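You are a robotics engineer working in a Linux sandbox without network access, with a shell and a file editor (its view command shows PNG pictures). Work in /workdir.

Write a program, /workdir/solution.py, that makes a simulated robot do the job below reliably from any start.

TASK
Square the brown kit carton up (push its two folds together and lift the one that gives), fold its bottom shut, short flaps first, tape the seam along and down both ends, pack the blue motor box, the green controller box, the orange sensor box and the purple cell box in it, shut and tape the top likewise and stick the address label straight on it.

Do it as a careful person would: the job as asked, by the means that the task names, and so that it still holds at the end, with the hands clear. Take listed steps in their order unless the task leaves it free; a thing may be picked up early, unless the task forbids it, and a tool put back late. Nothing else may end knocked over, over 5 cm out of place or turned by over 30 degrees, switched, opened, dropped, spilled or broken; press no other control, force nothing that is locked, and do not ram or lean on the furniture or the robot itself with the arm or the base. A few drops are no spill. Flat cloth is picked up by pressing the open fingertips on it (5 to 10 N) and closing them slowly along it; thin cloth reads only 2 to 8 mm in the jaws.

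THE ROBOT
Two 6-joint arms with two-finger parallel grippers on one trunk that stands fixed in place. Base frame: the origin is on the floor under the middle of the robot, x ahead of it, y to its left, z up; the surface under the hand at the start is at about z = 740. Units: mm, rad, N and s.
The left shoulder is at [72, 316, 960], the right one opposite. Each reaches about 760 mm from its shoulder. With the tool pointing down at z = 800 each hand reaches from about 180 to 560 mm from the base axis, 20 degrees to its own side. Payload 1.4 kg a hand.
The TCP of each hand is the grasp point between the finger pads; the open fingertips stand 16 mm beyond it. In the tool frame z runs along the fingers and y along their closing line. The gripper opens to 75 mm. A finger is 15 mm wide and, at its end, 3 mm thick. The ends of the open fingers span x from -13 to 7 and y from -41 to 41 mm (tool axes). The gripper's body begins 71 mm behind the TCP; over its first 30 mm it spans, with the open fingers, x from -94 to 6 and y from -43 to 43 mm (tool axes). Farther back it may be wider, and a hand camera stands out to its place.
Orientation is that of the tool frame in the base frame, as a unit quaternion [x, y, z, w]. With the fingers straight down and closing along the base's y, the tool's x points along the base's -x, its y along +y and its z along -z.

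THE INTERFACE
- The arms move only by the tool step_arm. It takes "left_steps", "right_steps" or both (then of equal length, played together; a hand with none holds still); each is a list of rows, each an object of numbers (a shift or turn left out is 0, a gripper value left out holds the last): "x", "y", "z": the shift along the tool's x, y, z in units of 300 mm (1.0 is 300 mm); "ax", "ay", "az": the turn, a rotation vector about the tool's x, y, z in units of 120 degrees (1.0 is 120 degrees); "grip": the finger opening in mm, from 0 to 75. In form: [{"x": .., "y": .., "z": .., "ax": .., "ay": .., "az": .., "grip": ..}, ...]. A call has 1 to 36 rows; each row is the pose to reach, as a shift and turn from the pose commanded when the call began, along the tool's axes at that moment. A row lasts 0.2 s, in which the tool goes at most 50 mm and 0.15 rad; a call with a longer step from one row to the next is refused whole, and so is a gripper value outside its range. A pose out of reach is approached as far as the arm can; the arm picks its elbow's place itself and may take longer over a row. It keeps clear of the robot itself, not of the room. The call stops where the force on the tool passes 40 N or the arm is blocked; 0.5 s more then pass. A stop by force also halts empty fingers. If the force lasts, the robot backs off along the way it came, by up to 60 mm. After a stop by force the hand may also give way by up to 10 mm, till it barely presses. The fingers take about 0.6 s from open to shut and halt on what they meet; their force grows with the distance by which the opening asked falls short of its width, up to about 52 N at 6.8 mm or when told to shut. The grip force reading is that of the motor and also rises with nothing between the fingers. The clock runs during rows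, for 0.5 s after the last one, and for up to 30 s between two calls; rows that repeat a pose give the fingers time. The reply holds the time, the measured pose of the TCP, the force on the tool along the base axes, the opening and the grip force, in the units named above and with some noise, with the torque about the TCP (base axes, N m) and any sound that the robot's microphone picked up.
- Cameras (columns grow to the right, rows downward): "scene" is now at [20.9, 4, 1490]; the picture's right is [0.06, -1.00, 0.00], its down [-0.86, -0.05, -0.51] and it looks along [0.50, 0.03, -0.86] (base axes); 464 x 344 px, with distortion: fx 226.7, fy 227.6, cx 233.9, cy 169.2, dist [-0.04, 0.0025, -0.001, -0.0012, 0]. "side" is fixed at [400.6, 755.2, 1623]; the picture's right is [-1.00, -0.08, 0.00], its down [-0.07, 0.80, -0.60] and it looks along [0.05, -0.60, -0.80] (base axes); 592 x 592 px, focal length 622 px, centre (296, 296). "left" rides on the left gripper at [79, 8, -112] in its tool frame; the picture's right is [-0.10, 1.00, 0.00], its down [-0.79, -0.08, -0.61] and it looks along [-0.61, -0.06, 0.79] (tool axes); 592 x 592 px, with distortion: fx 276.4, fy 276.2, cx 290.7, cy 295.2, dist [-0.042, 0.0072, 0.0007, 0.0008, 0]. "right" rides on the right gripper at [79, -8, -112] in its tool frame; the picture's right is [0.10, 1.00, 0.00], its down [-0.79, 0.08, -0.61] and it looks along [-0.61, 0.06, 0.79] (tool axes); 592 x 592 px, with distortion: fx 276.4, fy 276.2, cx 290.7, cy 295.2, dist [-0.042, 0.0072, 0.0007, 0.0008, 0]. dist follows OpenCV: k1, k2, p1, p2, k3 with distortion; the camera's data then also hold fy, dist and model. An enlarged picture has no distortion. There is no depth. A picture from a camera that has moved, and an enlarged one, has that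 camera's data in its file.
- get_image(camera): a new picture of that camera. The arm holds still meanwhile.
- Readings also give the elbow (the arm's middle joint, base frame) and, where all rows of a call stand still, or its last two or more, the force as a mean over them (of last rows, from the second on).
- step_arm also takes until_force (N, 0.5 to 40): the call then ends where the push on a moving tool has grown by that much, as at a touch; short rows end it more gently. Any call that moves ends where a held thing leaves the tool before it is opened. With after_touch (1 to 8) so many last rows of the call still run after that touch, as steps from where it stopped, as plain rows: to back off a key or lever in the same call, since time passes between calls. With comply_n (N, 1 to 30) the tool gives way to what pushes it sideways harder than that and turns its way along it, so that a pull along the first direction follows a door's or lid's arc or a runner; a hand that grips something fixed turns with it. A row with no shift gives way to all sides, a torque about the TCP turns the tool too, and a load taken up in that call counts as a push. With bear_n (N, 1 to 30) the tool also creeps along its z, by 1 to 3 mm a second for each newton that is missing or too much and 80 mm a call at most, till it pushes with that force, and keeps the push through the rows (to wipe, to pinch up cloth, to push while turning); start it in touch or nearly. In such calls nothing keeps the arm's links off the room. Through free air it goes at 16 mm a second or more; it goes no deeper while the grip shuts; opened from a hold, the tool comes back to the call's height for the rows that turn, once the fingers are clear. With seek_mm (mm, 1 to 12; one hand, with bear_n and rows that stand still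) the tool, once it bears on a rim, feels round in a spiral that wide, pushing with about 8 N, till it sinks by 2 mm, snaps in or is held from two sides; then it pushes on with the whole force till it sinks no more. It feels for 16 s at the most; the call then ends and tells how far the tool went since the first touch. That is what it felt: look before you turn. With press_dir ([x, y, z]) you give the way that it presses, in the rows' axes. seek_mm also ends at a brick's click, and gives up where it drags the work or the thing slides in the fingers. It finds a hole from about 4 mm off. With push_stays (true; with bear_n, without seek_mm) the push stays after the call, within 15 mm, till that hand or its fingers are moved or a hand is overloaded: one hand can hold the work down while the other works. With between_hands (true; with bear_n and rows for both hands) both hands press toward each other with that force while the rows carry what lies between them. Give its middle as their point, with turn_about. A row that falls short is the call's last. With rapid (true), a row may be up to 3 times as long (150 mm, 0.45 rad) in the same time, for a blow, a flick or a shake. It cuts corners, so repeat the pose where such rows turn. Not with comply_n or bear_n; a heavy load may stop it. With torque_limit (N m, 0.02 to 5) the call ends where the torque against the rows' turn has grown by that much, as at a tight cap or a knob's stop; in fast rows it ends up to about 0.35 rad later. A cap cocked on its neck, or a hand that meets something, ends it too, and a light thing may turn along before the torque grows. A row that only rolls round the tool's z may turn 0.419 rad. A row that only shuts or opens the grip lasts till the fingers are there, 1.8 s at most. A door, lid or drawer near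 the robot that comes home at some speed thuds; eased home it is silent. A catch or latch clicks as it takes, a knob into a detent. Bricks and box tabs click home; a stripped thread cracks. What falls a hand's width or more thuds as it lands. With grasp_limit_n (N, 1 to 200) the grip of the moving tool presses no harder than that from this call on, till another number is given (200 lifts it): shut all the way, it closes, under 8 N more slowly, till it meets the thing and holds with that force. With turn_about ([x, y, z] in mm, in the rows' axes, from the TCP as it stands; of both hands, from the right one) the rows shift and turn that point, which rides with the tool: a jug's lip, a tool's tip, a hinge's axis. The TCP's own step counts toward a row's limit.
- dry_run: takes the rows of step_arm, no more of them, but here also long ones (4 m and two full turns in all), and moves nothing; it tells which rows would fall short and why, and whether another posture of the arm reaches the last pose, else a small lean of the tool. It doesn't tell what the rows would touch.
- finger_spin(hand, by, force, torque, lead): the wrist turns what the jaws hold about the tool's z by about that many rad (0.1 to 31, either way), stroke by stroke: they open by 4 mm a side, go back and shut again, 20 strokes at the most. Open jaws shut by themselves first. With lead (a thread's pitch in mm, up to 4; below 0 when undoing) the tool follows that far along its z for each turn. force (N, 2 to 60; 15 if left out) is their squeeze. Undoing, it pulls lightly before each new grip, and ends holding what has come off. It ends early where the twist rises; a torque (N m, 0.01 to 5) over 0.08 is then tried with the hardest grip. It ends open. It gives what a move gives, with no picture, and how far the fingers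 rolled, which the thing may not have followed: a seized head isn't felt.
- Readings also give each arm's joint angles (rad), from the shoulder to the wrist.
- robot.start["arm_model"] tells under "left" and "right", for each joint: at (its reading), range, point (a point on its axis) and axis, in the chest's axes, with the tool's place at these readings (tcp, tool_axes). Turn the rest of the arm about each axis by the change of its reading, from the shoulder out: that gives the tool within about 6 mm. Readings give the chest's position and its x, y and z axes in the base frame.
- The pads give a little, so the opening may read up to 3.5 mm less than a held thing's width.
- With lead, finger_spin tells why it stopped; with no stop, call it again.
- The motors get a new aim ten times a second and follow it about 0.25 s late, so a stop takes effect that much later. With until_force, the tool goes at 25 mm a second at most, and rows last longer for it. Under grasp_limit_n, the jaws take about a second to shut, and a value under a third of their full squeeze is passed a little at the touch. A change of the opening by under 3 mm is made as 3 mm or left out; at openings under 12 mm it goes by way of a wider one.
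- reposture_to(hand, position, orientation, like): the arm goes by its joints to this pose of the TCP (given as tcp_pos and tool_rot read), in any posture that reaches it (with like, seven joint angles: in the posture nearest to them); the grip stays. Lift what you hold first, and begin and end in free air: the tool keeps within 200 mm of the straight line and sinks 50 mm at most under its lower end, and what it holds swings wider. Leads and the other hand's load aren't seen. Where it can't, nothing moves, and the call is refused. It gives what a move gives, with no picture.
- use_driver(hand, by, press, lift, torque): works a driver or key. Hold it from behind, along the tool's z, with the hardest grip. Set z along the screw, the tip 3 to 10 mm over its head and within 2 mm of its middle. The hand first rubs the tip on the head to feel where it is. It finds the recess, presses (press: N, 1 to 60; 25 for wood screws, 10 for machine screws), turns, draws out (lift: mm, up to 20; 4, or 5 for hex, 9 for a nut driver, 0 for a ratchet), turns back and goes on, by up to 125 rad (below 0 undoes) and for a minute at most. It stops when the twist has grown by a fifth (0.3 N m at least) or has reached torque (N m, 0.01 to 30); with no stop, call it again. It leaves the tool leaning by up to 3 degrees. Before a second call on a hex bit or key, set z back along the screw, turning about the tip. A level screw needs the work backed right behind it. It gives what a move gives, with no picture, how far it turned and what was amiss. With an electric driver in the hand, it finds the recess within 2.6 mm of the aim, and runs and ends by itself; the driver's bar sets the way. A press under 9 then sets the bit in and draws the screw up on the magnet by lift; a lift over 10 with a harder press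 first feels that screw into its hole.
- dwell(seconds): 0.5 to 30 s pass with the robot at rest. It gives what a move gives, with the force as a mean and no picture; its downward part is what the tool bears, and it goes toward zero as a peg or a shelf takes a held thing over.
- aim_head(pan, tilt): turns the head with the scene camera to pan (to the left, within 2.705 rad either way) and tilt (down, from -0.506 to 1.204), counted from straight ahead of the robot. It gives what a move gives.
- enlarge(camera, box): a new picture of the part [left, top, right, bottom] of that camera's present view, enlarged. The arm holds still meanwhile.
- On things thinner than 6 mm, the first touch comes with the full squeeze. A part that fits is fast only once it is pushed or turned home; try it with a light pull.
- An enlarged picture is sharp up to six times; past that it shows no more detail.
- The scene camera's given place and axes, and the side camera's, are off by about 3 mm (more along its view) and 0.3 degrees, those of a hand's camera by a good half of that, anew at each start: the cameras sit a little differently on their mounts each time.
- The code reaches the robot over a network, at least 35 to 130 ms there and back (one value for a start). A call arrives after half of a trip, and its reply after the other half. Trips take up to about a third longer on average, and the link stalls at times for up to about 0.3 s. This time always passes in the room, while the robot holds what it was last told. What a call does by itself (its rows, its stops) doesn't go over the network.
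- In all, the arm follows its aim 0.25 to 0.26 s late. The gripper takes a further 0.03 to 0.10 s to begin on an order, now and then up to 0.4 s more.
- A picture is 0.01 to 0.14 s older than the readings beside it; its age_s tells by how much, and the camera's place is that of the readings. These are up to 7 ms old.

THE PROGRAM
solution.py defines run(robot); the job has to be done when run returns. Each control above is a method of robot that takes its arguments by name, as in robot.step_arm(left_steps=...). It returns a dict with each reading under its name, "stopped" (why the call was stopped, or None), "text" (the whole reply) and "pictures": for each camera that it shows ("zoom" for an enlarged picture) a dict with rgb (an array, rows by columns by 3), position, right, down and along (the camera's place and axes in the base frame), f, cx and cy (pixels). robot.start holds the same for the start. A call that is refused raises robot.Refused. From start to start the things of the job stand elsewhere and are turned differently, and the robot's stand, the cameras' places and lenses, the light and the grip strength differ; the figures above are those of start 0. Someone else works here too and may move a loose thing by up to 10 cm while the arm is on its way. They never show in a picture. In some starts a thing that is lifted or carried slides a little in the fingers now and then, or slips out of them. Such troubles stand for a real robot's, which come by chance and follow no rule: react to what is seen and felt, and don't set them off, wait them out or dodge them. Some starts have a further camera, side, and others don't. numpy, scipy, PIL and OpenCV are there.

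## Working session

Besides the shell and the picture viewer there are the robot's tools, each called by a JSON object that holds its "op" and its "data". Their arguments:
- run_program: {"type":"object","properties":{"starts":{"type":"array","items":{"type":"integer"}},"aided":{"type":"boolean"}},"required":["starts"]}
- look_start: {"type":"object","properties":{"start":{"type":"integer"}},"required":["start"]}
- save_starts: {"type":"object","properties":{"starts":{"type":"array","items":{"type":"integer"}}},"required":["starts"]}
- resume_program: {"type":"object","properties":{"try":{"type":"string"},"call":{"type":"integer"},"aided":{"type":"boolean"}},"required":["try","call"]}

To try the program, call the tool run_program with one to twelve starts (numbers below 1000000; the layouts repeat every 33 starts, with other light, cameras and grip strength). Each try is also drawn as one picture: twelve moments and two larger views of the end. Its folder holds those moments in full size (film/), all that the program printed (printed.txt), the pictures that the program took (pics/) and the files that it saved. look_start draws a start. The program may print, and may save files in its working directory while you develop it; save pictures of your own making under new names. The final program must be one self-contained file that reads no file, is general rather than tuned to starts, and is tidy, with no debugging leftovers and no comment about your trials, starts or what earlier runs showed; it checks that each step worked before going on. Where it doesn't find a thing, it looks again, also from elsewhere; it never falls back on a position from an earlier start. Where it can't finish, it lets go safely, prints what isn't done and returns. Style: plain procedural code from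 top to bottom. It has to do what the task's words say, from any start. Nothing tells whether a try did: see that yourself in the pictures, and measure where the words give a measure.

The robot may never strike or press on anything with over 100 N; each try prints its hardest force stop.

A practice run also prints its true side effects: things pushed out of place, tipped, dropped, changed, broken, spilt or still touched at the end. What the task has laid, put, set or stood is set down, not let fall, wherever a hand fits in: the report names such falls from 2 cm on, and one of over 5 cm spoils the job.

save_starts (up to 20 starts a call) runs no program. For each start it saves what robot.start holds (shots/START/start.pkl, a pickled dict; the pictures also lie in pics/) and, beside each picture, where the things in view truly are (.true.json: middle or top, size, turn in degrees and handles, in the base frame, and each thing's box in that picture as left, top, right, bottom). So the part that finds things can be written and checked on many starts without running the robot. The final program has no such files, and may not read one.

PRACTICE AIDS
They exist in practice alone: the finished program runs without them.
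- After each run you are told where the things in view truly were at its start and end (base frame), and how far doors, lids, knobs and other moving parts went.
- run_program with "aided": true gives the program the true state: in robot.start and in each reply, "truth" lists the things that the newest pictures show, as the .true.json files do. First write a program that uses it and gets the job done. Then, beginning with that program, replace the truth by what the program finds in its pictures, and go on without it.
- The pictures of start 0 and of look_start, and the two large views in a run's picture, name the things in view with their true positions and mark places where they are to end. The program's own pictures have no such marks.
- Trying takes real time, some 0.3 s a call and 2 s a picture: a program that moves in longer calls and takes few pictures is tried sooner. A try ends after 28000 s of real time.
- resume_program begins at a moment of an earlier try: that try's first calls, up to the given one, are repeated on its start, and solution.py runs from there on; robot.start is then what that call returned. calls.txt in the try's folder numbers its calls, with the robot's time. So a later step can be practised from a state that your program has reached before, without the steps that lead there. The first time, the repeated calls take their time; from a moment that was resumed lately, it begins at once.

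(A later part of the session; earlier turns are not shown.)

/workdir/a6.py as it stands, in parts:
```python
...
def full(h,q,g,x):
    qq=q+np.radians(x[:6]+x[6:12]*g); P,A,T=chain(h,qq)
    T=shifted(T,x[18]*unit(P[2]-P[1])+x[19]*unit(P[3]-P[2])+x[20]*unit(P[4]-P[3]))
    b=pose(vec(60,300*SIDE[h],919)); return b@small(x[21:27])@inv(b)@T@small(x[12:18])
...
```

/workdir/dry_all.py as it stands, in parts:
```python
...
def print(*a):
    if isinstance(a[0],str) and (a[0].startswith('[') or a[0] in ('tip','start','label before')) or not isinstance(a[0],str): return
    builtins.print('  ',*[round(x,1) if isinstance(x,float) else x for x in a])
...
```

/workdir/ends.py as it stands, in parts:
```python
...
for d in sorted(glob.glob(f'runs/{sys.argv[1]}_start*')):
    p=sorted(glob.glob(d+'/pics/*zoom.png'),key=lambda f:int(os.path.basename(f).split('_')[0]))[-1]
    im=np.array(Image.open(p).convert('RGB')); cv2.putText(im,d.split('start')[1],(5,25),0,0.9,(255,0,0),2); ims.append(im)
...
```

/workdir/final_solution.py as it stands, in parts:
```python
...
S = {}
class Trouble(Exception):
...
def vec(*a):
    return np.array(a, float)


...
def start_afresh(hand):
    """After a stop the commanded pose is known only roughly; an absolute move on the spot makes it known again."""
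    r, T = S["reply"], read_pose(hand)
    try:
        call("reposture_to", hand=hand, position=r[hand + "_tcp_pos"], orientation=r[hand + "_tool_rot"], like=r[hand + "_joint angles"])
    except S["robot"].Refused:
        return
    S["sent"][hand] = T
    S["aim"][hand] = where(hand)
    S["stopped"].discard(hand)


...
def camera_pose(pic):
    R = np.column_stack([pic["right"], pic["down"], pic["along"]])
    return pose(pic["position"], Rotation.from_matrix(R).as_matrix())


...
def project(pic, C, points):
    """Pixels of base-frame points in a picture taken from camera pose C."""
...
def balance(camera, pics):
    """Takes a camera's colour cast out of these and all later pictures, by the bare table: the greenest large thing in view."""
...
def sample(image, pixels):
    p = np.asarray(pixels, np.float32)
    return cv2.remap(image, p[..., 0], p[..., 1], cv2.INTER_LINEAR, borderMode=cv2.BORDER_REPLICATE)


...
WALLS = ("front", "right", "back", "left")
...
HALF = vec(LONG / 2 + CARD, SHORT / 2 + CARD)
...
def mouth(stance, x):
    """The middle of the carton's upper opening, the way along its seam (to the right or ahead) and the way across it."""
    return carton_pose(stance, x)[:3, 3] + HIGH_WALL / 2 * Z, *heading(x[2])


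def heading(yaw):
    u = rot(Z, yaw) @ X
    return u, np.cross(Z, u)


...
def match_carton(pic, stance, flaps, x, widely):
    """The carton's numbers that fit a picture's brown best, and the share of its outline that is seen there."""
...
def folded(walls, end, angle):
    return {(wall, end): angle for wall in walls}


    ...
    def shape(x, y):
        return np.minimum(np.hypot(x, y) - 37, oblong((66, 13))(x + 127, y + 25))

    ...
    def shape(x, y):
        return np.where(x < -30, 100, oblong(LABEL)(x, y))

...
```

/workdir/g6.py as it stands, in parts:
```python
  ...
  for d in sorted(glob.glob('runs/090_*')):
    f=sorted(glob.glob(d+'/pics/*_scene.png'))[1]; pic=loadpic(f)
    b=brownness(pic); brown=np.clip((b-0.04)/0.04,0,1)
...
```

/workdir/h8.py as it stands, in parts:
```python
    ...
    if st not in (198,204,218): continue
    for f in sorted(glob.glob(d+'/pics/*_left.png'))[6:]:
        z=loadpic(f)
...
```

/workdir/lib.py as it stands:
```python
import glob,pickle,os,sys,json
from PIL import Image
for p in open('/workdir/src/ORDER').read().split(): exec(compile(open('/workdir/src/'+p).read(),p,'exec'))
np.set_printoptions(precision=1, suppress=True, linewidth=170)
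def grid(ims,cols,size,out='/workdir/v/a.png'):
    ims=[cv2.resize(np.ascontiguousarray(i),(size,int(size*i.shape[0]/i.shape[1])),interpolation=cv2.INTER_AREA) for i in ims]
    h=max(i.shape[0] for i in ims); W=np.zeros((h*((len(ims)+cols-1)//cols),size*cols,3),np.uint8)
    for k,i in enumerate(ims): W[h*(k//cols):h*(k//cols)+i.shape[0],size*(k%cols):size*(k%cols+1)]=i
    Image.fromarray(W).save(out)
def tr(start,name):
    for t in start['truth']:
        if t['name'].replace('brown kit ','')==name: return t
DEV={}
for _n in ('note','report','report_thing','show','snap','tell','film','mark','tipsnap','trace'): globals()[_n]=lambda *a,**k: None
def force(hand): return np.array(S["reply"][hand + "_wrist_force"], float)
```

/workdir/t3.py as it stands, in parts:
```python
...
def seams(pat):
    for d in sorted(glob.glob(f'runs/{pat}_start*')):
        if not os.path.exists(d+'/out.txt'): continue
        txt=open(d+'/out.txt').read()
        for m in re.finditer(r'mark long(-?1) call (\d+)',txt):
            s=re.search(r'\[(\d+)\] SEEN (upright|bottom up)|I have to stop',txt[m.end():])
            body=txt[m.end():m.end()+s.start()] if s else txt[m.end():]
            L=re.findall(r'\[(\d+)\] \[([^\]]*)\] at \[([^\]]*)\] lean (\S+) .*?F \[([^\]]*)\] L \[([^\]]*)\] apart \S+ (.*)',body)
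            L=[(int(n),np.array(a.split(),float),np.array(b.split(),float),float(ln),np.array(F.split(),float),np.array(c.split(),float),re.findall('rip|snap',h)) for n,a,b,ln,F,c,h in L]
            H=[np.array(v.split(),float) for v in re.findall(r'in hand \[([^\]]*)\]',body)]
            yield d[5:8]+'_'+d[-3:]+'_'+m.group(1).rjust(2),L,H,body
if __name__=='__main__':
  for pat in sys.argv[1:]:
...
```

```bash
cd /workdir && cat runs/104_start331/pics/426_zoom.json; echo; cat > t4.py <<'EOF'
"""t4.py RUN...: finds the picture after each taping among a try's own pictures, and fits the carton to it."""
from lib import *
def load(f):
    p=json.load(open(f.replace('.png','.json'))); p['rgb']=np.float32(np.array(Image.open(f).convert('RGB')))
    for k in ('position','right','down','along'): p[k]=np.array(p[k],float)
    p['C']=camera_pose(p); p['hidden']=np.zeros(p['rgb'].shape[:2],bool); return p
def taped(d):
    fs=sorted(glob.glob(d+'/pics/*.png'),key=lambda f:int(os.path.basename(f).split('_')[0]))
    S['gain']={'scene':np.ones(3)}; balance('scene',[load([f for f in fs if f.endswith('scene.png')][1])])
    S['edge']=200; S['things']={'board':[],'easel':[]}
    run=0; k=0; out=[]
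    for f in fs:
        if f.endswith('right.png'): run+=1; continue
        if not f.endswith('zoom.png'): continue
        p=load(f)
        if abs(p['position'][0]-20)>60: continue
        if run>=6 and int(os.path.basename(f).split('_')[0])>120:
            p['rgb']=np.float32(p['rgb']*S['gain']['scene'])
            left=any(g.endswith('left.png') and 100<int(os.path.basename(g).split('_')[0])<int(os.path.basename(f).split('_')[0]) for g in fs)
            st='upright' if left else 'bottom up'
            fl={**folded(WALLS,-1,90),**(folded(WALLS,1,90) if left else {})}
            x,share=match_carton(p,st,fl,vec(430,0,-22,88),False)
            if share<0.7: x,share=match_carton(p,st,fl,vec(430,0,-22,88),True)
            p={k:v for k,v in p.items() if k not in('brown','light')}; p['rgb']=np.clip(p['rgb'],0,255).astype(np.uint8)
            out.append((d[5:8]+'_'+d[-3:]+('t' if left else 'b'),p,st,x,f))
        run=0
    return out
def unwrap(pic,stance,x):
    o,u,w=mouth(stance,x)
    s=np.arange(-HALF[0]-8,HALF[0]+75,1.0); c=np.arange(-45,46,1.0)
    P=o+2*Z-np.minimum(s,HALF[0])[:,None,None]*u-np.maximum(s-HALF[0],0)[:,None,None]*Z-c[None,:,None]*w
    return sample(pic['rgb'],project(pic,pic['C'],P))
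def show(out,f='v/a.png',cols=18):
    ims=[]
    for n,pic,st,x,_ in out:
        im=unwrap(pic,st,x).copy(); cv2.putText(im,n,(4,150),0,0.45,(0,0,255),1); ims.append(im)
    grid(ims,cols,91,f)
if __name__=='__main__':
    allout=[]
    for r in sys.argv[1:]:
        f=f'taped_{r}.pkl'
        if not os.path.exists(f): pickle.dump(sum((taped(d) for d in sorted(glob.glob(f'runs/{r}_start*'))),[]),open(f,'wb'))
        allout+=pickle.load(open(f,'rb'))
    print(len(allout)); show(allout)
EOF
time python3 t4.py 104 094 093
```

```text
{"position": [20.9, -0.1, 1489.8], "right": [-0.0008, -1.0, 0.0], "down": [-0.8638, 0.0007, -0.5038], "along": [0.5038, -0.0004, -0.8638], "f": 569.4, "cx": 282.8, "cy": 199.1, "age_s": 0.034}Traceback (most recent call last):
  File "/workdir/t4.py", line 42, in <module>
    if not os.path.exists(f): pickle.dump(sum((taped(d) for d in sorted(glob.glob(f'runs/{r}_start*'))),[]),open(f,'wb'))
                                          ~~~^^^^^^^^^^^^^^^^^^^^^^^^^^^^^^^^^^^^^^^^^^^^^^^^^^^^^^^^^^^^^^
  File "/workdir/t4.py", line 42, in <genexpr>
    if not os.path.exists(f): pickle.dump(sum((taped(d) for d in sorted(glob.glob(f'runs/{r}_start*'))),[]),open(f,'wb'))
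                                               ~~~~~^^^
  File "/workdir/t4.py", line 9, in taped
    S['gain']={'scene':np.ones(3)}; balance('scene',[load([f for f in fs if f.endswith('scene.png')][1])])
                                                          ~~~~~~~~~~~~~~~~~~~~~~~~~~~~~~~~~~~~~~~~~~^^^
IndexError: list index out of range

real	0m7.977s
user	0m7.616s
sys	0m0.196s
```

View /workdir/v/a.png

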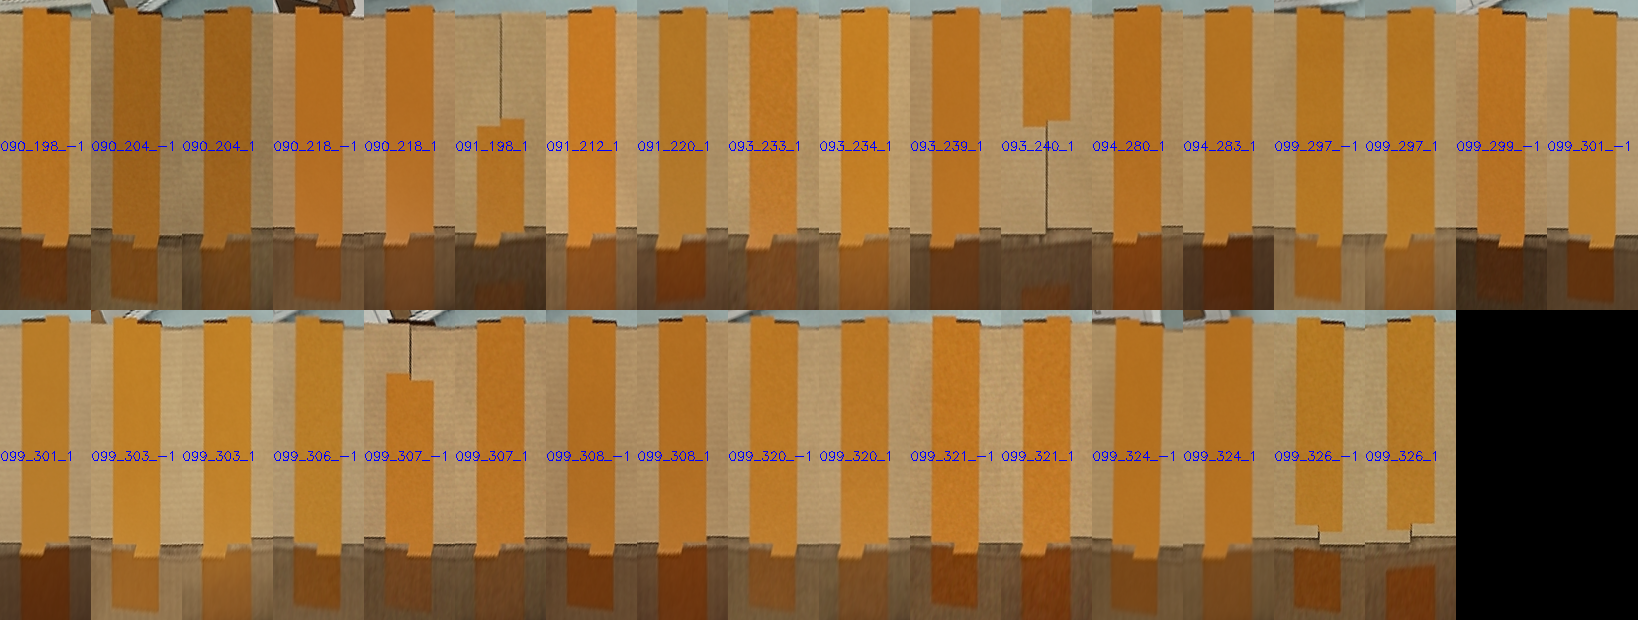

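```bash
cd /workdir && rm -f taped_094.pkl; for r in 093 094 099; do for d in runs/${r}_start*; do echo -n "$(basename $d):$(ls $d/pics 2>/dev/null| wc -l) "; done; echo; done; df -h /workdir | tail -1; python3 t4.py 104
```

```text
093_start231:0 093_start232:0 093_start233:0 093_start234:0 093_start235:0 093_start236:0 093_start238:0 093_start239:0 093_start240:0 093_start241:0 093_start242:0 093_start243:0 
094_start277:0 094_start279:0 094_start280:0 094_start283:0 094_start285:0 094_start287:0 094_start288:0 094_start289:0 094_start290:0 094_start293:0 094_start294:0 094_start295:0 
099_start297:266 099_start299:200 099_start301:260 099_start302:138 099_start303:264 099_start306:232 099_start307:260 099_start308:266 099_start320:254 099_start321:270 099_start324:260 099_start326:294 
/dev/vda        252G   18G   64G  22% /
24
```

View /workdir/v/a.png

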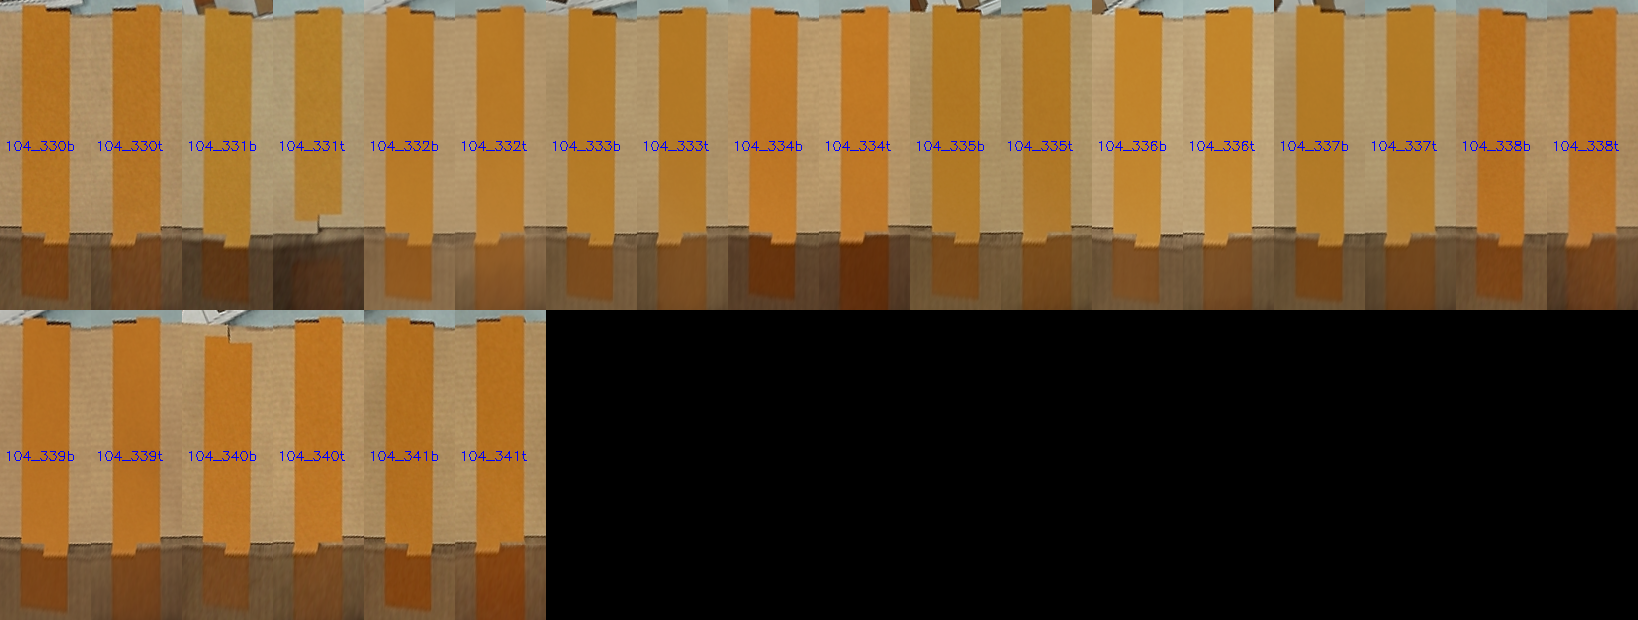

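```bash
cd /workdir && cat > t5.py <<'EOF'
from t3 import *
for pat in sys.argv[1:]:
    for n,L,H,body in seams(pat):
        if not L: continue
        j=next((i for i,l in enumerate(L) if l[1][0]>-35),None)
        if j is None: continue
        k=max(i for i,l in enumerate(L) if l[1][0]==-30)
        s=''
        for l in L[:k+1]:
            if l[1][0]<-130: continue
            tag='P' if l[1][3]>3 and l[1][1]<-30 else 'U' if l[1][3]>3 else 'o' if l[1][1]==20 else 'D' if l[1][0]<-35 else 'M'
            s+=f" {tag}({l[2][0]:.0f},{l[2][2]:.0f}){''.join(w[0] for w in l[6]).replace('s','SNAP')}"
        print(n,s,'STOP'*('STOPPED' in body))
EOF
python3 t5.py 093 094 099
```

```text
093_232_-1  P(-124,-56) U(-123,-23)r o(-90,21)r o(-98,20) D(-90,11)r M(-33,11)r M(-32,11) 
093_232_ 1  P(-124,-49)r U(-124,-20)r o(-88,18)r o(-94,19) D(-93,13)r M(-35,14)r M(-34,13) 
093_233_-1  P(-125,-55)r U(-124,-23)r o(-87,21) o(-95,20) D(-91,9)r M(-36,10)r M(-35,10) 
093_233_ 1  P(-127,-47)r U(-126,-22)r o(-85,18) o(-93,19) D(-92,13)r M(-42,14)r M(-38,13) M(-30,10)r 
093_234_-1  P(-126,-56) U(-125,-22)r o(-87,20) o(-94,21) D(-91,10)r M(-42,11)r M(-39,11) M(-28,9)r 
093_234_ 1  P(-125,-46)r U(-124,-21)r o(-86,18) o(-95,17) D(-92,11)r M(-41,12)r M(-38,12) M(-31,12)r 
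093_235_-1  P(-129,-56)r U(-128,-25)r o(-84,20) o(-93,19) D(-92,9)r M(-40,9)r M(-37,9) M(-32,9)r 
093_238_-1  P(-127,-56) U(-125,-25)r o(-86,22)r o(-93,22) D(-89,9)r D(-90,9) M(-47,10)r M(-38,10) M(-31,10)r 
093_238_ 1  P(-127,-49)r U(-126,-22)r o(-84,18) o(-95,20) D(-92,10)r M(-40,11)r M(-34,10) 
093_239_-1  P(-124,-58) U(-110,-27)r o(-92,23) D(-84,8)r D(-85,8) D(-84,7) M(-53,8)r M(-42,8) M(-33,8) M(-27,10)r 
093_239_ 1  P(-124,-49)r U(-124,-22)r o(-89,17) o(-92,18) D(-88,9)r D(-89,9) D(-88,9) M(-49,10)r M(-40,10) M(-27,9)r 
093_240_-1  P(-105,-62)r U(-105,-25) o(-89,23) o(-97,22) D(-90,11) M(-39,11)SNAP M(-30,11)r 
093_240_ 1  P(-114,-61)SNAPr U(-114,-24)SNAPr o(-87,22)r o(-95,22) D(-91,13)r M(-40,13)r M(-37,13) M(-32,13) STOP
093_243_-1  P(-128,-56)r U(-126,-25)r o(-85,21) o(-94,19) D(-89,8)r D(-89,8) D(-89,8) M(-50,8)r M(-40,8) M(-36,8) M(-30,8)r 
093_243_ 1  P(-128,-47)r U(-126,-20)r o(-82,16) o(-94,19) D(-90,13)r M(-43,13)r M(-39,13) M(-30,11)r 
094_277_-1  P(-119,-57) U(-118,-22)r o(-86,20) o(-95,22) D(-87,9)r D(-89,9) D(-89,9) M(-48,9)r M(-42,9) M(-34,9) M(-31,12)r 
094_277_ 1  P(-126,-49)r U(-124,-21)r o(-83,17) o(-94,16) D(-89,9)r D(-89,9) D(-90,9) M(-47,9)r M(-38,8) M(-30,12)r 
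094_279_-1  P(-126,-55)r U(-126,-18)r o(-89,19) o(-96,20) D(-90,8)r M(-27,8)r M(-26,8) 
094_279_ 1  P(-127,-48)r U(-126,-18)r o(-89,16) o(-97,18) D(-86,10)r D(-86,9) D(-87,9) M(-41,10)r M(-36,10) M(-29,10)r 
094_280_-1  P(-129,-57) U(-128,-24)r o(-92,21)r D(-87,11)r D(-87,11) D(-88,10) M(-46,12)r M(-39,12) M(-32,12)r 
094_280_ 1  P(-130,-48)r U(-129,-20)r o(-91,20)r D(-88,13)r D(-88,13) D(-88,13) M(-48,15)r M(-41,15) M(-32,15)r M(-30,15) 
094_283_-1  P(-127,-56) U(-126,-24)r o(-88,22)r o(-96,21) D(-87,10)r D(-88,9) D(-88,9) M(-49,9)r M(-43,9) M(-24,9)r M(-24,9) 
094_283_ 1  P(-127,-48)r U(-127,-21)r o(-86,17) o(-96,20) D(-88,10)r D(-89,10) D(-89,10) M(-46,11)r M(-41,11) M(-34,11) M(-30,11)r 
094_285_-1  P(-128,-57) U(-128,-22)r o(-83,21)r o(-97,23) D(-90,11) M(-47,12)r M(-40,12) M(-29,12)r 
094_285_ 1  P(-128,-49)r U(-127,-20)r o(-86,20)r o(-96,18) D(-95,15) M(-43,16)r M(-38,15) M(-34,16) STOP
094_288_-1  P(-129,-55) U(-115,-25)r o(-88,23) o(-95,21) D(-90,11) M(-53,10) M(-45,10) M(-24,10)SNAP M(-9,10) 
094_289_-1  P(-129,-55)r U(-126,-22)r o(-88,20) o(-95,20) D(-86,10) D(-87,9) D(-87,9) M(-51,11)r M(-43,11) M(-37,11) M(-27,11)r 
094_289_ 1  P(-129,-47)r U(-129,-19)r o(-86,18) o(-97,21) D(-91,12)r M(-39,14)r M(-34,13)r 
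094_290_-1  P(-126,-55) U(-125,-25)r o(-86,22) o(-95,21) D(-91,12)r M(-37,12)r M(-36,11) 
094_290_ 1  P(-125,-49)r U(-125,-23)r o(-87,18) o(-95,19) D(-90,11)r M(-39,11)r M(-35,10) 
094_294_-1  P(-110,-59) U(-110,-25)r o(-89,22) o(-96,21) D(-92,12) M(-38,12)SNAPr M(-36,12) 
094_294_ 1  P(-125,-50)r U(-124,-22)r o(-88,16) o(-94,18) D(-93,17)r M(-37,17)r M(-35,16) STOP
094_295_-1  P(-123,-58) U(-118,-24)r o(-86,20)r o(-96,21) D(-89,8)r D(-90,8) M(-37,9)r M(-35,8) 
094_295_ 1  P(-124,-47)r U(-123,-20)r o(-86,17) o(-94,20) D(-88,11)r D(-90,11) D(-89,11) M(-51,12)r M(-39,12)r M(-29,11)r 
099_297_-1  P(-125,-59) U(-123,-26)r o(-86,22) o(-95,21) D(-90,10)r M(-40,10)r M(-38,10) M(-31,10) 
099_297_ 1  P(-126,-48)r U(-125,-23)r o(-87,18) o(-96,19) D(-91,10)r M(-41,10)r M(-35,11) M(-29,11)r 
099_299_-1  P(-125,-56)r U(-124,-26)r o(-86,24) o(-96,23) D(-88,8)r D(-88,7) D(-90,6)r M(-50,7)r M(-39,7) M(-33,7) 
099_301_-1  P(-126,-57) U(-125,-24)r o(-85,22)r o(-94,21) D(-92,12)r M(-44,12)r M(-38,12) M(-31,12)r 
099_301_ 1  P(-128,-48)r U(-127,-22)r o(-81,18) o(-93,17) D(-93,11)r M(-46,12)r M(-39,11) M(-30,11)r 
099_303_-1  P(-129,-56) U(-128,-27)r o(-84,22)r o(-93,21) D(-91,10)r M(-45,10)r M(-37,10) M(-32,10)r 
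099_303_ 1  P(-130,-48)r U(-129,-22)r o(-83,18) o(-96,18) D(-91,11)r M(-44,11)r M(-38,11) M(-29,11)r 
099_306_-1  P(-128,-55)r U(-126,-24)r o(-87,21)r o(-94,21) D(-89,11)r D(-90,11) D(-92,10)r M(-51,11)r M(-41,11) M(-37,11) M(-26,11)r 
099_307_-1  P(-114,-57) U(-114,-23)r o(-89,22) o(-96,21) D(-88,11) D(-89,11) M(-47,11) M(-34,11)SNAPr M(-30,11)r STOP
099_307_ 1  P(-127,-47)r U(-126,-19)r o(-87,19) o(-95,18) D(-92,14)r M(-36,15)r M(-35,14) 
099_308_-1  P(-126,-57)r U(-124,-25)r o(-87,23) o(-95,22) D(-90,7)r M(-41,8)r M(-36,8) M(-31,8)r 
099_308_ 1  P(-126,-50)r U(-126,-20)r o(-86,16) o(-95,18) D(-89,10)r D(-91,9) M(-44,10)r M(-39,10) M(-30,10)r 
099_320_-1  P(-123,-56) U(-122,-24)r o(-85,23)r o(-95,22) D(-93,11)r M(-44,11)r M(-38,11) M(-33,11) 
099_320_ 1  P(-124,-49)r U(-123,-23)r o(-86,17)r o(-92,17) D(-92,12)r M(-42,13)r M(-36,12) M(-31,12)r 
099_321_-1  P(-126,-55) U(-125,-24)r o(-84,21)r o(-94,22) D(-90,10)r M(-40,10)r M(-40,10) M(-31,10)r M(-30,10) 
099_321_ 1  P(-126,-47)r U(-125,-23)r o(-84,18) o(-95,18) D(-89,10)r D(-90,10) M(-43,11)r M(-39,10) M(-31,10)r 
099_324_-1  P(-125,-55)r U(-124,-23)r o(-87,20) o(-93,21) D(-86,9)r D(-86,8) D(-87,8) M(-54,9)r M(-45,9) M(-34,9) M(-28,10)r 
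099_324_ 1  P(-127,-44)r U(-126,-23)r o(-88,18)r o(-97,20) D(-89,12)r D(-89,12) D(-90,11) M(-49,12)r M(-40,12) M(-31,12)r 
099_326_-1  P(-124,-55) U(-123,-22)r o(-90,21)r o(-95,20) D(-90,12)r M(-31,12)r M(-30,12) 
099_326_ 1  P(-126,-48)r U(-126,-20)r o(-87,16) o(-95,18) D(-93,12)r M(-32,13)r M(-31,13) 
```

```bash
cd /workdir && python3 - <<'EOF'
from t3 import *
for pat in ('093','094'):
  for n,L,H,body in seams(pat):
    if n in ('093_240_-1','094_288_-1','094_294_-1'):
        print('==',n)
        for l in body.split('\n'):
            if ' at [' in l and 'lean' in l:
                print(re.sub(r' +',' ',re.sub(r'trim \[[^\]]*\]|apart \d+|heard: ','',l)))
                if '88.5' in l: break
            elif l.startswith(('STOP',)) or ' mid ' in l: print(l[:150])
EOF
grep -n "STOPPED" runs/099_start307/out.txt | cut -c1-250; grep "^#17[3-7] " runs/099_start307/log.txt | cut -c1-700
```

```text
== 093_240_-1
[204] [-139.5 -58. 3. 0. 0. ] at [-138.8 1.4 -60.7] lean 2 roll 0 F [-4.7 -1.6 -3.7] L [47.5 24.1 4. ] []
[205] [-125.5 -58. 3. 6. 0. ] at [-104.9 2.4 -61.5] lean -1 roll 1 F [-7. -1.6 -3.8] L [27.8 12.7 4.5] ['rip']
[206] [-125.5 -18. 3. 6. 0.8] at [-104.9 3.9 -25.2] lean -1 roll 1 F [-4.4 0.3 -6.3] L [27.8 12.7 4.7] []
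[207] [-99.5 20. 10. 0.8 0. ] at [-89.2 -5.2 23.1] lean 8 roll -1 F [-2.2 -1.3 -3. ] L [23.7 21.6 4.3] []
[208] [-99.5 20. 10. 0.8 0. ] at [-97.4 -1.9 22.3] lean 10 roll -0 F [ 1.1 0.1 -4.7] L [23.8 21.7 4.3] []
[209] [-99.5 12. 10. 0.8 -8. ] at [-90.5 3.6 10.8] lean 8 roll 1 F [-2.1 -1.6 6.7] L [23.9 21.6 4.2] []
[210] [-30. 12. 10. 0.8 -8. ] at [-39.2 4.9 11.4] lean 10 roll 1 F [-1.9 1. 3.9] L [23.9 21.6 4.2] ['snap']
[211] mid carton ([374.0, -100.0, 866.0], -20.0, 90) bbf=89.8 bw=92.6 fbf=90.5 lbf=97.5 lw=87.4 rbf=96.7 rw=87.4
[214] [-30. 12. 10. 0.8 -8. ] at [-30.1 1.3 11.1] lean 10 roll 0 F [-1.4 0.6 3. ] L [ -8.9 -47.6 2.3] ['rip']
[215] [88.5 12. 30. 0.8 -7. ] at [88.2 -1.1 12.3] lean 30 roll 0 F [-2.1 -1.1 3.2] L [ -9. -47.8 2.3] ['rip, rip']
== 094_288_-1
[186] [-139.5 -58. 3. 0. 0. ] at [-139.8 0.7 -58.8] lean 3 roll 0 F [-4.1 -2.3 -3.3] L [57.1 24.5 2. ] []
[187] [-125.5 -58. 3. 6. 0. ] at [-129. -0.5 -55.2] lean 3 roll -0 F [-7.2 -0.9 -3.8] L [47. 19.4 3.1] []
[188] [-125.5 -18. 3. 6. 0.8] at [-114.6 5.1 -25.4] lean 0 roll 1 F [-5.2 0.4 -8.4] L [43.4 18.1 4.1] ['rip']
[189] [-99.5 20. 10. 0.8 0. ] at [-88.5 -4.7 23.3] lean 8 roll -0 F [-2.2 -1.8 -2.8] L [43.1 22.4 2.7] []
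== 094_294_-1
[151] [-139.5 -58. 3. 0. 0. ] at [-140. 2.2 -58.9] lean 3 roll 0 F [-7.1 -4.2 -2.3] L [48.4 23.1 1.6] []
[152] [-125.5 -58. 3. 6. 0. ] at [-109.5 0.6 -58.9] lean 0 roll 0 F [-6.4 0.2 -4.8] L [25.2 11. 3.7] []
[153] [-125.5 -18. 3. 6. 0.8] at [-109.5 3.7 -25. ] lean 0 roll 1 F [-4.3 0.8 -6.5] L [25.1 11. 3.7] ['rip']
[154] [-99.5 20. 10. 0.8 0. ] at [-88.7 -2.6 22.4] lean 8 roll -1 F [-3.9 -3.9 -1.4] L [27.1 18.8 1.9] []
[155] [-99.5 20. 10. 0.8 0. ] at [-96.4 -2. 21.2] lean 9 roll -0 F [-0.1 0.5 -5. ] L [27.1 18.8 1.9] []
[156] [-99.5 12. 10. 0.8 -8. ] at [-91.6 2.3 12.4] lean 8 roll 0 F [-3.4 -0.9 7. ] L [27.2 18.8 1.8] []
[157] [-30. 12. 10. 0.8 -8. ] at [-37.9 1. 12.3] lean 11 roll -0 F [-3.5 -0.9 6.4] L [27.3 18.8 1.8] ['snap, rip']
[158] mid carton ([379.0, -64.0, 866.0], -21.0, 90) bbf=90.1 bw=92.6 fbf=90.5 lbf=96.4 lw=87.4 rbf=93.1 rw=87.4
[161] [-30. 12. 10. 0.8 -8. ] at [-36.5 1.2 12.3] lean 11 roll 0 F [-2.7 -0.2 4.1] L [ -7.5 -47.2 3.4] []
[162] [88.5 12. 30. 0.8 -7. ] at [85.6 3.2 10.5] lean 30 roll 0 F [-1.3 -3.2 3.1] L [ -7.5 -46.7 3.1] ['rip, rip, rip']
99:STOPPED stopped in row 6 (left hand): the arm was blocked (hand on something outside); the commanded pose is now the measured one
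#173 step_arm {'right_steps': 1, 'left_steps': 1} real 917.3 stopped=None | t: 257.3 | left_tcp_pos: [397.8, 18.4, 914.9] | left_tool_rot: [0.487, 0.679, -0.408, 0.368] | left_wrist_force: [1.4, -1.8, 17.5] | left_torque: [-0.18, -0.21, 0.06] | left_width: 0.0 | left_finger_force: 35.2 | left_joint angles: [0.414, 0.304, 0.0, 2.112, -0.136, 0.653, -0.384] | right_tcp_pos: [515.3, -21.8, 1148.2] | right_tool_rot: [-0.483, 0.59, 0.296, 0.575] | right_wrist_force: [1.5, 0.3, -3.5] | right_torque: [0.08, 0.2, -0.01] | right_width: 21.9 | right_finger_force: 51.4 | right_joint angles: [0.344, 0.248, 0.0, 1.485, 0.075, 0.77, -0.382] | left joints allow a turn about the tool's z of: [1.745, -2.618]
#174 step_arm {'right_steps': 6, 'left_steps': 6} real 927.5 stopped=stopped in row 6 (left hand): the arm was blocked (hand on something outside); the commanded pose is now the measured one | t: 259.6 | left_tcp_pos: [402.4, 12.7, 926.2] | left_tool_rot: [0.494, 0.657, -0.416, 0.389] | left_wrist_force: [0.3, 0.1, 0.0] | left_torque: [-0.04, -0.02, 0.01] | left_width: 0.0 | left_finger_force: 35.3 | left_joint angles: [0.414, 0.302, 0.0, 2.108, -0.194, 0.623, -0.375] | right_tcp_pos: [512.5, -24.4, 1133.9] | right_tool_rot: [-0.478, 0.606, 0.302, 0.559] | right_wrist_force: [0.5, 0.5, -0.3] | right_torque: [0.06, 0.07, 0.0] | right_width: 21.9 | right_finger_force: 51.4 | right_joint angles
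#175 reposture_to {'hand': 'left', 'position': [402.4, 12.7, 926.2], 'orientation': [0.494, 0.657, -0.416, 0.389], 'like': [0.414, 0.302, 0.0, 2.108, -0.194, 0.623, -0.375]} real 931.5 stopped=None | t: 260.4 | left_tcp_pos: [401.7, 12.5, 925.5] | left_tool_rot: [0.494, 0.658, -0.416, 0.386] | left_wrist_force: [-1.6, 0.4, -0.7] | left_torque: [0.01, 0.05, 0.02] | left_width: 0.0 | left_finger_force: 35.0 | left_joint angles: [0.415, 0.3, 0.0, 2.108, -0.188, 0.625, -0.375] | right_tcp_pos: [512.5, -24.4, 1133.6] | right_tool_rot: [-0.477, 0.607, 0.302, 0.559] | right_wrist_force: [0.0, 0.3, 0.6] | right_torque: [0.07, 0.08, 0.0] | right_width: 21.9 | right_finger_force: 51.1 | right_joint an
#176 reposture_to {'hand': 'right', 'position': [512.5, -24.4, 1133.6], 'orientation': [-0.477, 0.607, 0.302, 0.559], 'like': [0.342, 0.248, 0.0, 1.511, 0.093, 0.77, -0.377]} real 935.6 stopped=None | t: 261.3 | left_tcp_pos: [401.9, 12.9, 925.4] | left_tool_rot: [0.493, 0.659, -0.416, 0.387] | left_wrist_force: [0.3, 0.0, -0.1] | left_torque: [0.0, 0.02, -0.01] | left_width: 0.0 | left_finger_force: 34.8 | left_joint angles: [0.414, 0.302, 0.0, 2.108, -0.188, 0.625, -0.375] | right_tcp_pos: [512.4, -24.3, 1133.8] | right_tool_rot: [-0.477, 0.607, 0.302, 0.559] | right_wrist_force: [0.3, -0.2, 0.4] | right_torque: [0.0, 0.03, -0.01] | right_width: 21.9 | right_finger_force: 51.1 | right_join
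#177 step_arm {'right_steps': 10, 'left_steps': 10} real 948.8 stopped=None | t: 263.9 | left_tcp_pos: [390.6, 20.1, 915.2] | left_tool_rot: [0.485, 0.682, -0.414, 0.358] | left_wrist_force: [-0.4, -0.2, 18.0] | left_torque: [-0.14, -0.16, 0.09] | left_width: 0.0 | left_finger_force: 34.8 | left_joint angles: [0.414, 0.29, 0.0, 2.122, -0.11, 0.642, -0.382] | right_tcp_pos: [510.8, -23.2, 1131.6] | right_tool_rot: [-0.477, 0.605, 0.302, 0.561] | right_wrist_force: [0.5, 0.3, 4.6] | right_torque: [-0.07, 0.22, 0.03] | right_width: 21.9 | right_finger_force: 51.1 | right_joint angles: [0.346, 0.241, 0.0, 1.532, 0.072, 0.773, -0.372] | left joints allow a turn about the tool's z of: [1.745, -2.6
```

```bash
cd /workdir && cat > t6.py <<'EOF'
from t3 import *
for pat in sys.argv[1:]:
    for n,L,H,body in seams(pat):
        d=f'runs/{n[:3]}_start{n[4:7]}/'
        rows={r['n']:r for r in map(json.loads,open(d+'rec.jsonl'))}
        k=next((i for i,l in enumerate(L) if l[1][3]>3),None)
        if k is None or k+4>len(L): continue
        def car(i):
            t=next((t for t in rows[L[i][0]]['truth'] if t['name']=='brown kit carton'),None)
            return np.array([*t['centre'],t['yaw']]) if t else np.full(4,np.nan)
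        c0=car(k-1); u,w=heading(-22)
        def dd(i): d=car(i)-c0; return np.array([-d[:3]@u,-d[:3]@w,d[2],d[3]])
        T=np.array(rows[L[k-1][0]]['left']['T'])
        if n.endswith('-1') or L[k+1][2][0]>-120:
            print(n,'roller %.0f %.0f'%(L[k][2][0],L[k+1][2][0]),'L',L[k-1][5],'dL',(L[k][5]-L[k-1][5]),'carton',dd(k),dd(k+1),dd(k+3),'F',rows[L[k-1][0]]['left']['F'],'lean %.0f roll %.0f'%(math.degrees(math.acos(-T[2,2])),math.degrees(math.asin(T[2,1]))))
EOF
python3 t6.py 093 094 099 | sed 's/  */ /g;s/\[ /[/g;s/\.\]/]/g;s/\. / /g'
```

```text
093_232_-1 roller -124 -123 L [49 22.9 0.5] dL [-16.6 -7.9 1.7] carton [0.4 -0.9 0 0 ] [0.4 -0.9 0 0 ] [0.4 -0.9 0 0 ] F [0.4, -0.7, 18.7] lean 70 roll 1
093_233_-1 roller -125 -124 L [54 25.9 1.5] dL [-20.1 -9.4 1 ] carton [0.4 -0.9 0 0 ] [0.4 -0.9 0 0 ] [0.4 -0.9 0 0 ] F [-0.4, -1.0, 18.9] lean 70 roll -2
093_234_-1 roller -126 -113 L [53.7 24.9 1.3] dL [-13.8 -6.2 1.5] carton [0.4 -0.9 0 0 ] [10 -3.5 0 1 ] [22.9 -5.9 0 1 ] F [-0.4, -0.4, 19.6] lean 70 roll -2
093_234_-1 roller -126 -125 L [52 22.7 0.9] dL [-13.6 -5.2 0.7] carton [0 0 0 0] [0 0 0 0] [0 0 0 0] F [-0.9, -0.9, 18.7] lean 70 roll -2
093_235_-1 roller -129 -128 L [46.8 22.9 -0.1] dL [-14.9 -7.3 1.9] carton [0 0 0 0] [0.4 -0.9 0 1 ] [0.4 -0.9 0 1 ] F [-1.0, -0.7, 19.1] lean 70 roll 0
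093_238_-1 roller -127 -125 L [70.6 29.5 1.3] dL [-0.5 -1.6 0 ] carton [0 0 0 0] [0 0 0 0] [0 0 0 0] F [1.7, -0.7, 20.2] lean 71 roll -6
093_239_-1 roller -124 -110 L [55.8 28.1 0.3] dL [-11 -5.5 1.4] carton [0 0 0 0] [11.3 -4 0 2 ] [11.3 -4 0 2 ] F [1.7, -1.6, 20.0] lean 71 roll -2
093_240_-1 roller -105 -105 L [47.5 24.1 4 ] dL [-19.7 -11.4 0.5] carton [21.2 -4.4 0 1 ] [21.2 -4.4 0 1 ] [21.2 -4.4 0 1 ] F [-0.7, -0.2, 15.5] lean 71 roll 0
093_240_ 1 roller -114 -114 L [43.4 24 5.9] dL [-11.7 -5.8 0.6] carton [9 -11.5 0 -6 ] [9 -11.5 0 -6 ] [9 -11.5 0 -6 ] F [-0.4, -0.5, 13.1] lean 71 roll 1
093_243_-1 roller -128 -126 L [57.9 20.6 2.6] dL [0.1 -1.8 -0.8] carton [0 0 0 0] [0 0 0 0] [0.4 -0.9 0 0 ] F [2.2, 0.8, 18.6] lean 71 roll -4
094_277_-1 roller -119 -118 L [50.4 27.9 4.2] dL [-18 -9.1 1.8] carton [0.4 -0.9 0 0 ] [0.4 -0.9 0 0 ] [0.4 -0.9 0 0 ] F [0.8, 0.4, 20.1] lean 71 roll -1
094_279_-1 roller -126 -126 L [53 26.1 2.3] dL [-7.6 -2.6 1.7] carton [0 0 0 0] [0 0 0 0] [0 0 0 0] F [1.9, -0.9, 18.7] lean 70 roll -2
094_280_-1 roller -129 -128 L [59.4 27.1 1 ] dL [-4.8 -2 0.7] carton [0.4 -0.9 0 0 ] [0.4 -0.9 0 0 ] [0.4 -0.9 0 0 ] F [0.3, -0.7, 19.1] lean 71 roll -3
094_283_-1 roller -127 -126 L [62.2 27.8 0.5] dL [-2.2 -2.3 1 ] carton [0 0 0 0] [0.4 -0.9 1 0 ] [0.4 -0.9 0 0 ] F [1.6, -0.8, 20.9] lean 71 roll -3
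094_285_-1 roller -128 -128 L [49.6 17.8 1.5] dL [0 -1.5 -1.4] carton [0.4 -0.9 0 0 ] [0.4 -0.9 0 0 ] [0.8 -7.2 0 0 ] F [-0.8, 1.0, 17.5] lean 70 roll -1
094_287_-1 roller -123 -112 L [50.9 25.5 2.2] dL [-15.7 -7.1 1.4] carton [0.4 -0.9 0 0 ] [8.7 -2.9 0 1 ] [9.1 -3.9 0 1 ] F [0.8, -0.3, 18.9] lean 71 roll -2
094_288_-1 roller -129 -115 L [57.1 24.5 2 ] dL [-10.1 -5.1 1.1] carton [0.4 -0.9 1 0 ] [12.1 -5.9 0 2 ] [12.1 -5.9 0 2 ] F [0.8, -0.5, 19.8] lean 70 roll -3
094_289_-1 roller -129 -126 L [56.3 24.9 -0.1] dL [-6.6 -2.1 0.7] carton [0 0 0 0] [0.2 -3.2 0 1 ] [0.2 -3.2 0 1 ] F [0.2, -1.4, 19.4] lean 70 roll -3
094_290_-1 roller -126 -125 L [55.8 24.7 1.7] dL [-4.9 -0.7 1.5] carton [0 0 0 0] [0 0 0 0] [0 0 0 0] F [1.5, -1.1, 19.0] lean 71 roll -2
094_293_-1 roller -106 -106 L [40.7 20.8 2.5] dL [-19.4 -9.5 1.9] carton [20.1 -12.4 0 -2 ] [20.1 -12.4 0 -2 ] [27 -21.4 0 -2 ] F [0.5, -0.5, 18.6] lean 71 roll 3
094_294_-1 roller -110 -110 L [48.4 23.1 1.6] dL [-23.2 -12.1 2.1] carton [12.8 -2.4 0 1 ] [12.8 -2.4 0 1 ] [12.8 -2.4 0 1 ] F [-0.5, -0.4, 18.5] lean 70 roll -1
094_295_-1 roller -123 -118 L [60 25.6 -0.2] dL [-16.7 -5.8 1 ] carton [-0.9 -0.4 0 0 ] [3.4 -3 0 1 ] [3.4 -3 0 1 ] F [0.1, -0.5, 19.9] lean 70 roll -3
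099_297_-1 roller -125 -123 L [56.6 27.3 1.5] dL [-1.5 -1.6 1.4] carton [0 0 0 0] [0 0 0 0] [0 0 0 0] F [0.8, 0.1, 20.3] lean 70 roll -13
099_299_-1 roller -125 -124 L [51.6 25.1 1.5] dL [-1.1 -1.5 0.8] carton [0 0 0 0] [0 0 0 0] [0 0 0 0] F [-1.0, 0.0, 18.7] lean 70 roll -12
099_301_-1 roller -126 -125 L [50.9 23.4 -0 ] dL [-1.3 -0.8 2 ] carton [0 0 0 0] [0 0 0 0] [-0.6 -1.3 0 0 ] F [-0.8, -0.1, 20.7] lean 70 roll -12
099_303_-1 roller -129 -128 L [61.2 27.3 3.6] dL [-0.7 -2 0 ] carton [0 0 0 0] [0 0 0 0] [0 0 0 0] F [1.1, -0.5, 18.7] lean 71 roll -15
099_306_-1 roller -128 -126 L [50.4 24.8 4.3] dL [-1.9 -1.1 -0.4] carton [-0.6 -1.3 0 0 ] [-0.6 -1.3 0 0 ] [-0.2 -2.2 0 0 ] F [-0.6, 0.1, 17.4] lean 70 roll -12
099_307_-1 roller -114 -114 L [50.1 24.8 0.5] dL [-22 -8.9 1.6] carton [9.1 -3.9 0 1 ] [9.1 -3.9 0 1 ] [9.1 -3.9 0 1 ] F [-0.6, 0.6, 19.2] lean 70 roll -11
099_308_-1 roller -126 -124 L [54.6 26.1 -0.1] dL [-1.3 -1.5 1.4] carton [0 0 0 0] [0 0 0 0] [0 0 0 0] F [-0.4, -0.2, 19.8] lean 70 roll -13
099_320_-1 roller -123 -122 L [55.6 24 1.5] dL [-0.8 -0.6 0.9] carton [0.4 -0.9 0 0 ] [0.4 -0.9 0 0 ] [0.4 -0.9 0 0 ] F [1.6, -0.6, 19.7] lean 70 roll -14
099_321_-1 roller -126 -125 L [57.2 27.1 2.1] dL [-1.5 -2.1 1.3] carton [0 0 0 0] [0 0 0 0] [0 0 0 0] F [0.6, 0.6, 20.1] lean 70 roll -14
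099_324_-1 roller -125 -124 L [52.8 26.4 2.1] dL [-0.7 -2 -0.2] carton [0 0 0 0] [0 0 0 0] [0 0 0 0] F [-0.7, 1.0, 18.5] lean 70 roll -13
099_326_-1 roller -124 -123 L [51.8 26 2 ] dL [-1.2 -1.6 2.6] carton [0 0 0 0] [0 0 0 0] [0 0 0 0] F [-1.4, 1.1, 20.7] lean 70 roll -12
```

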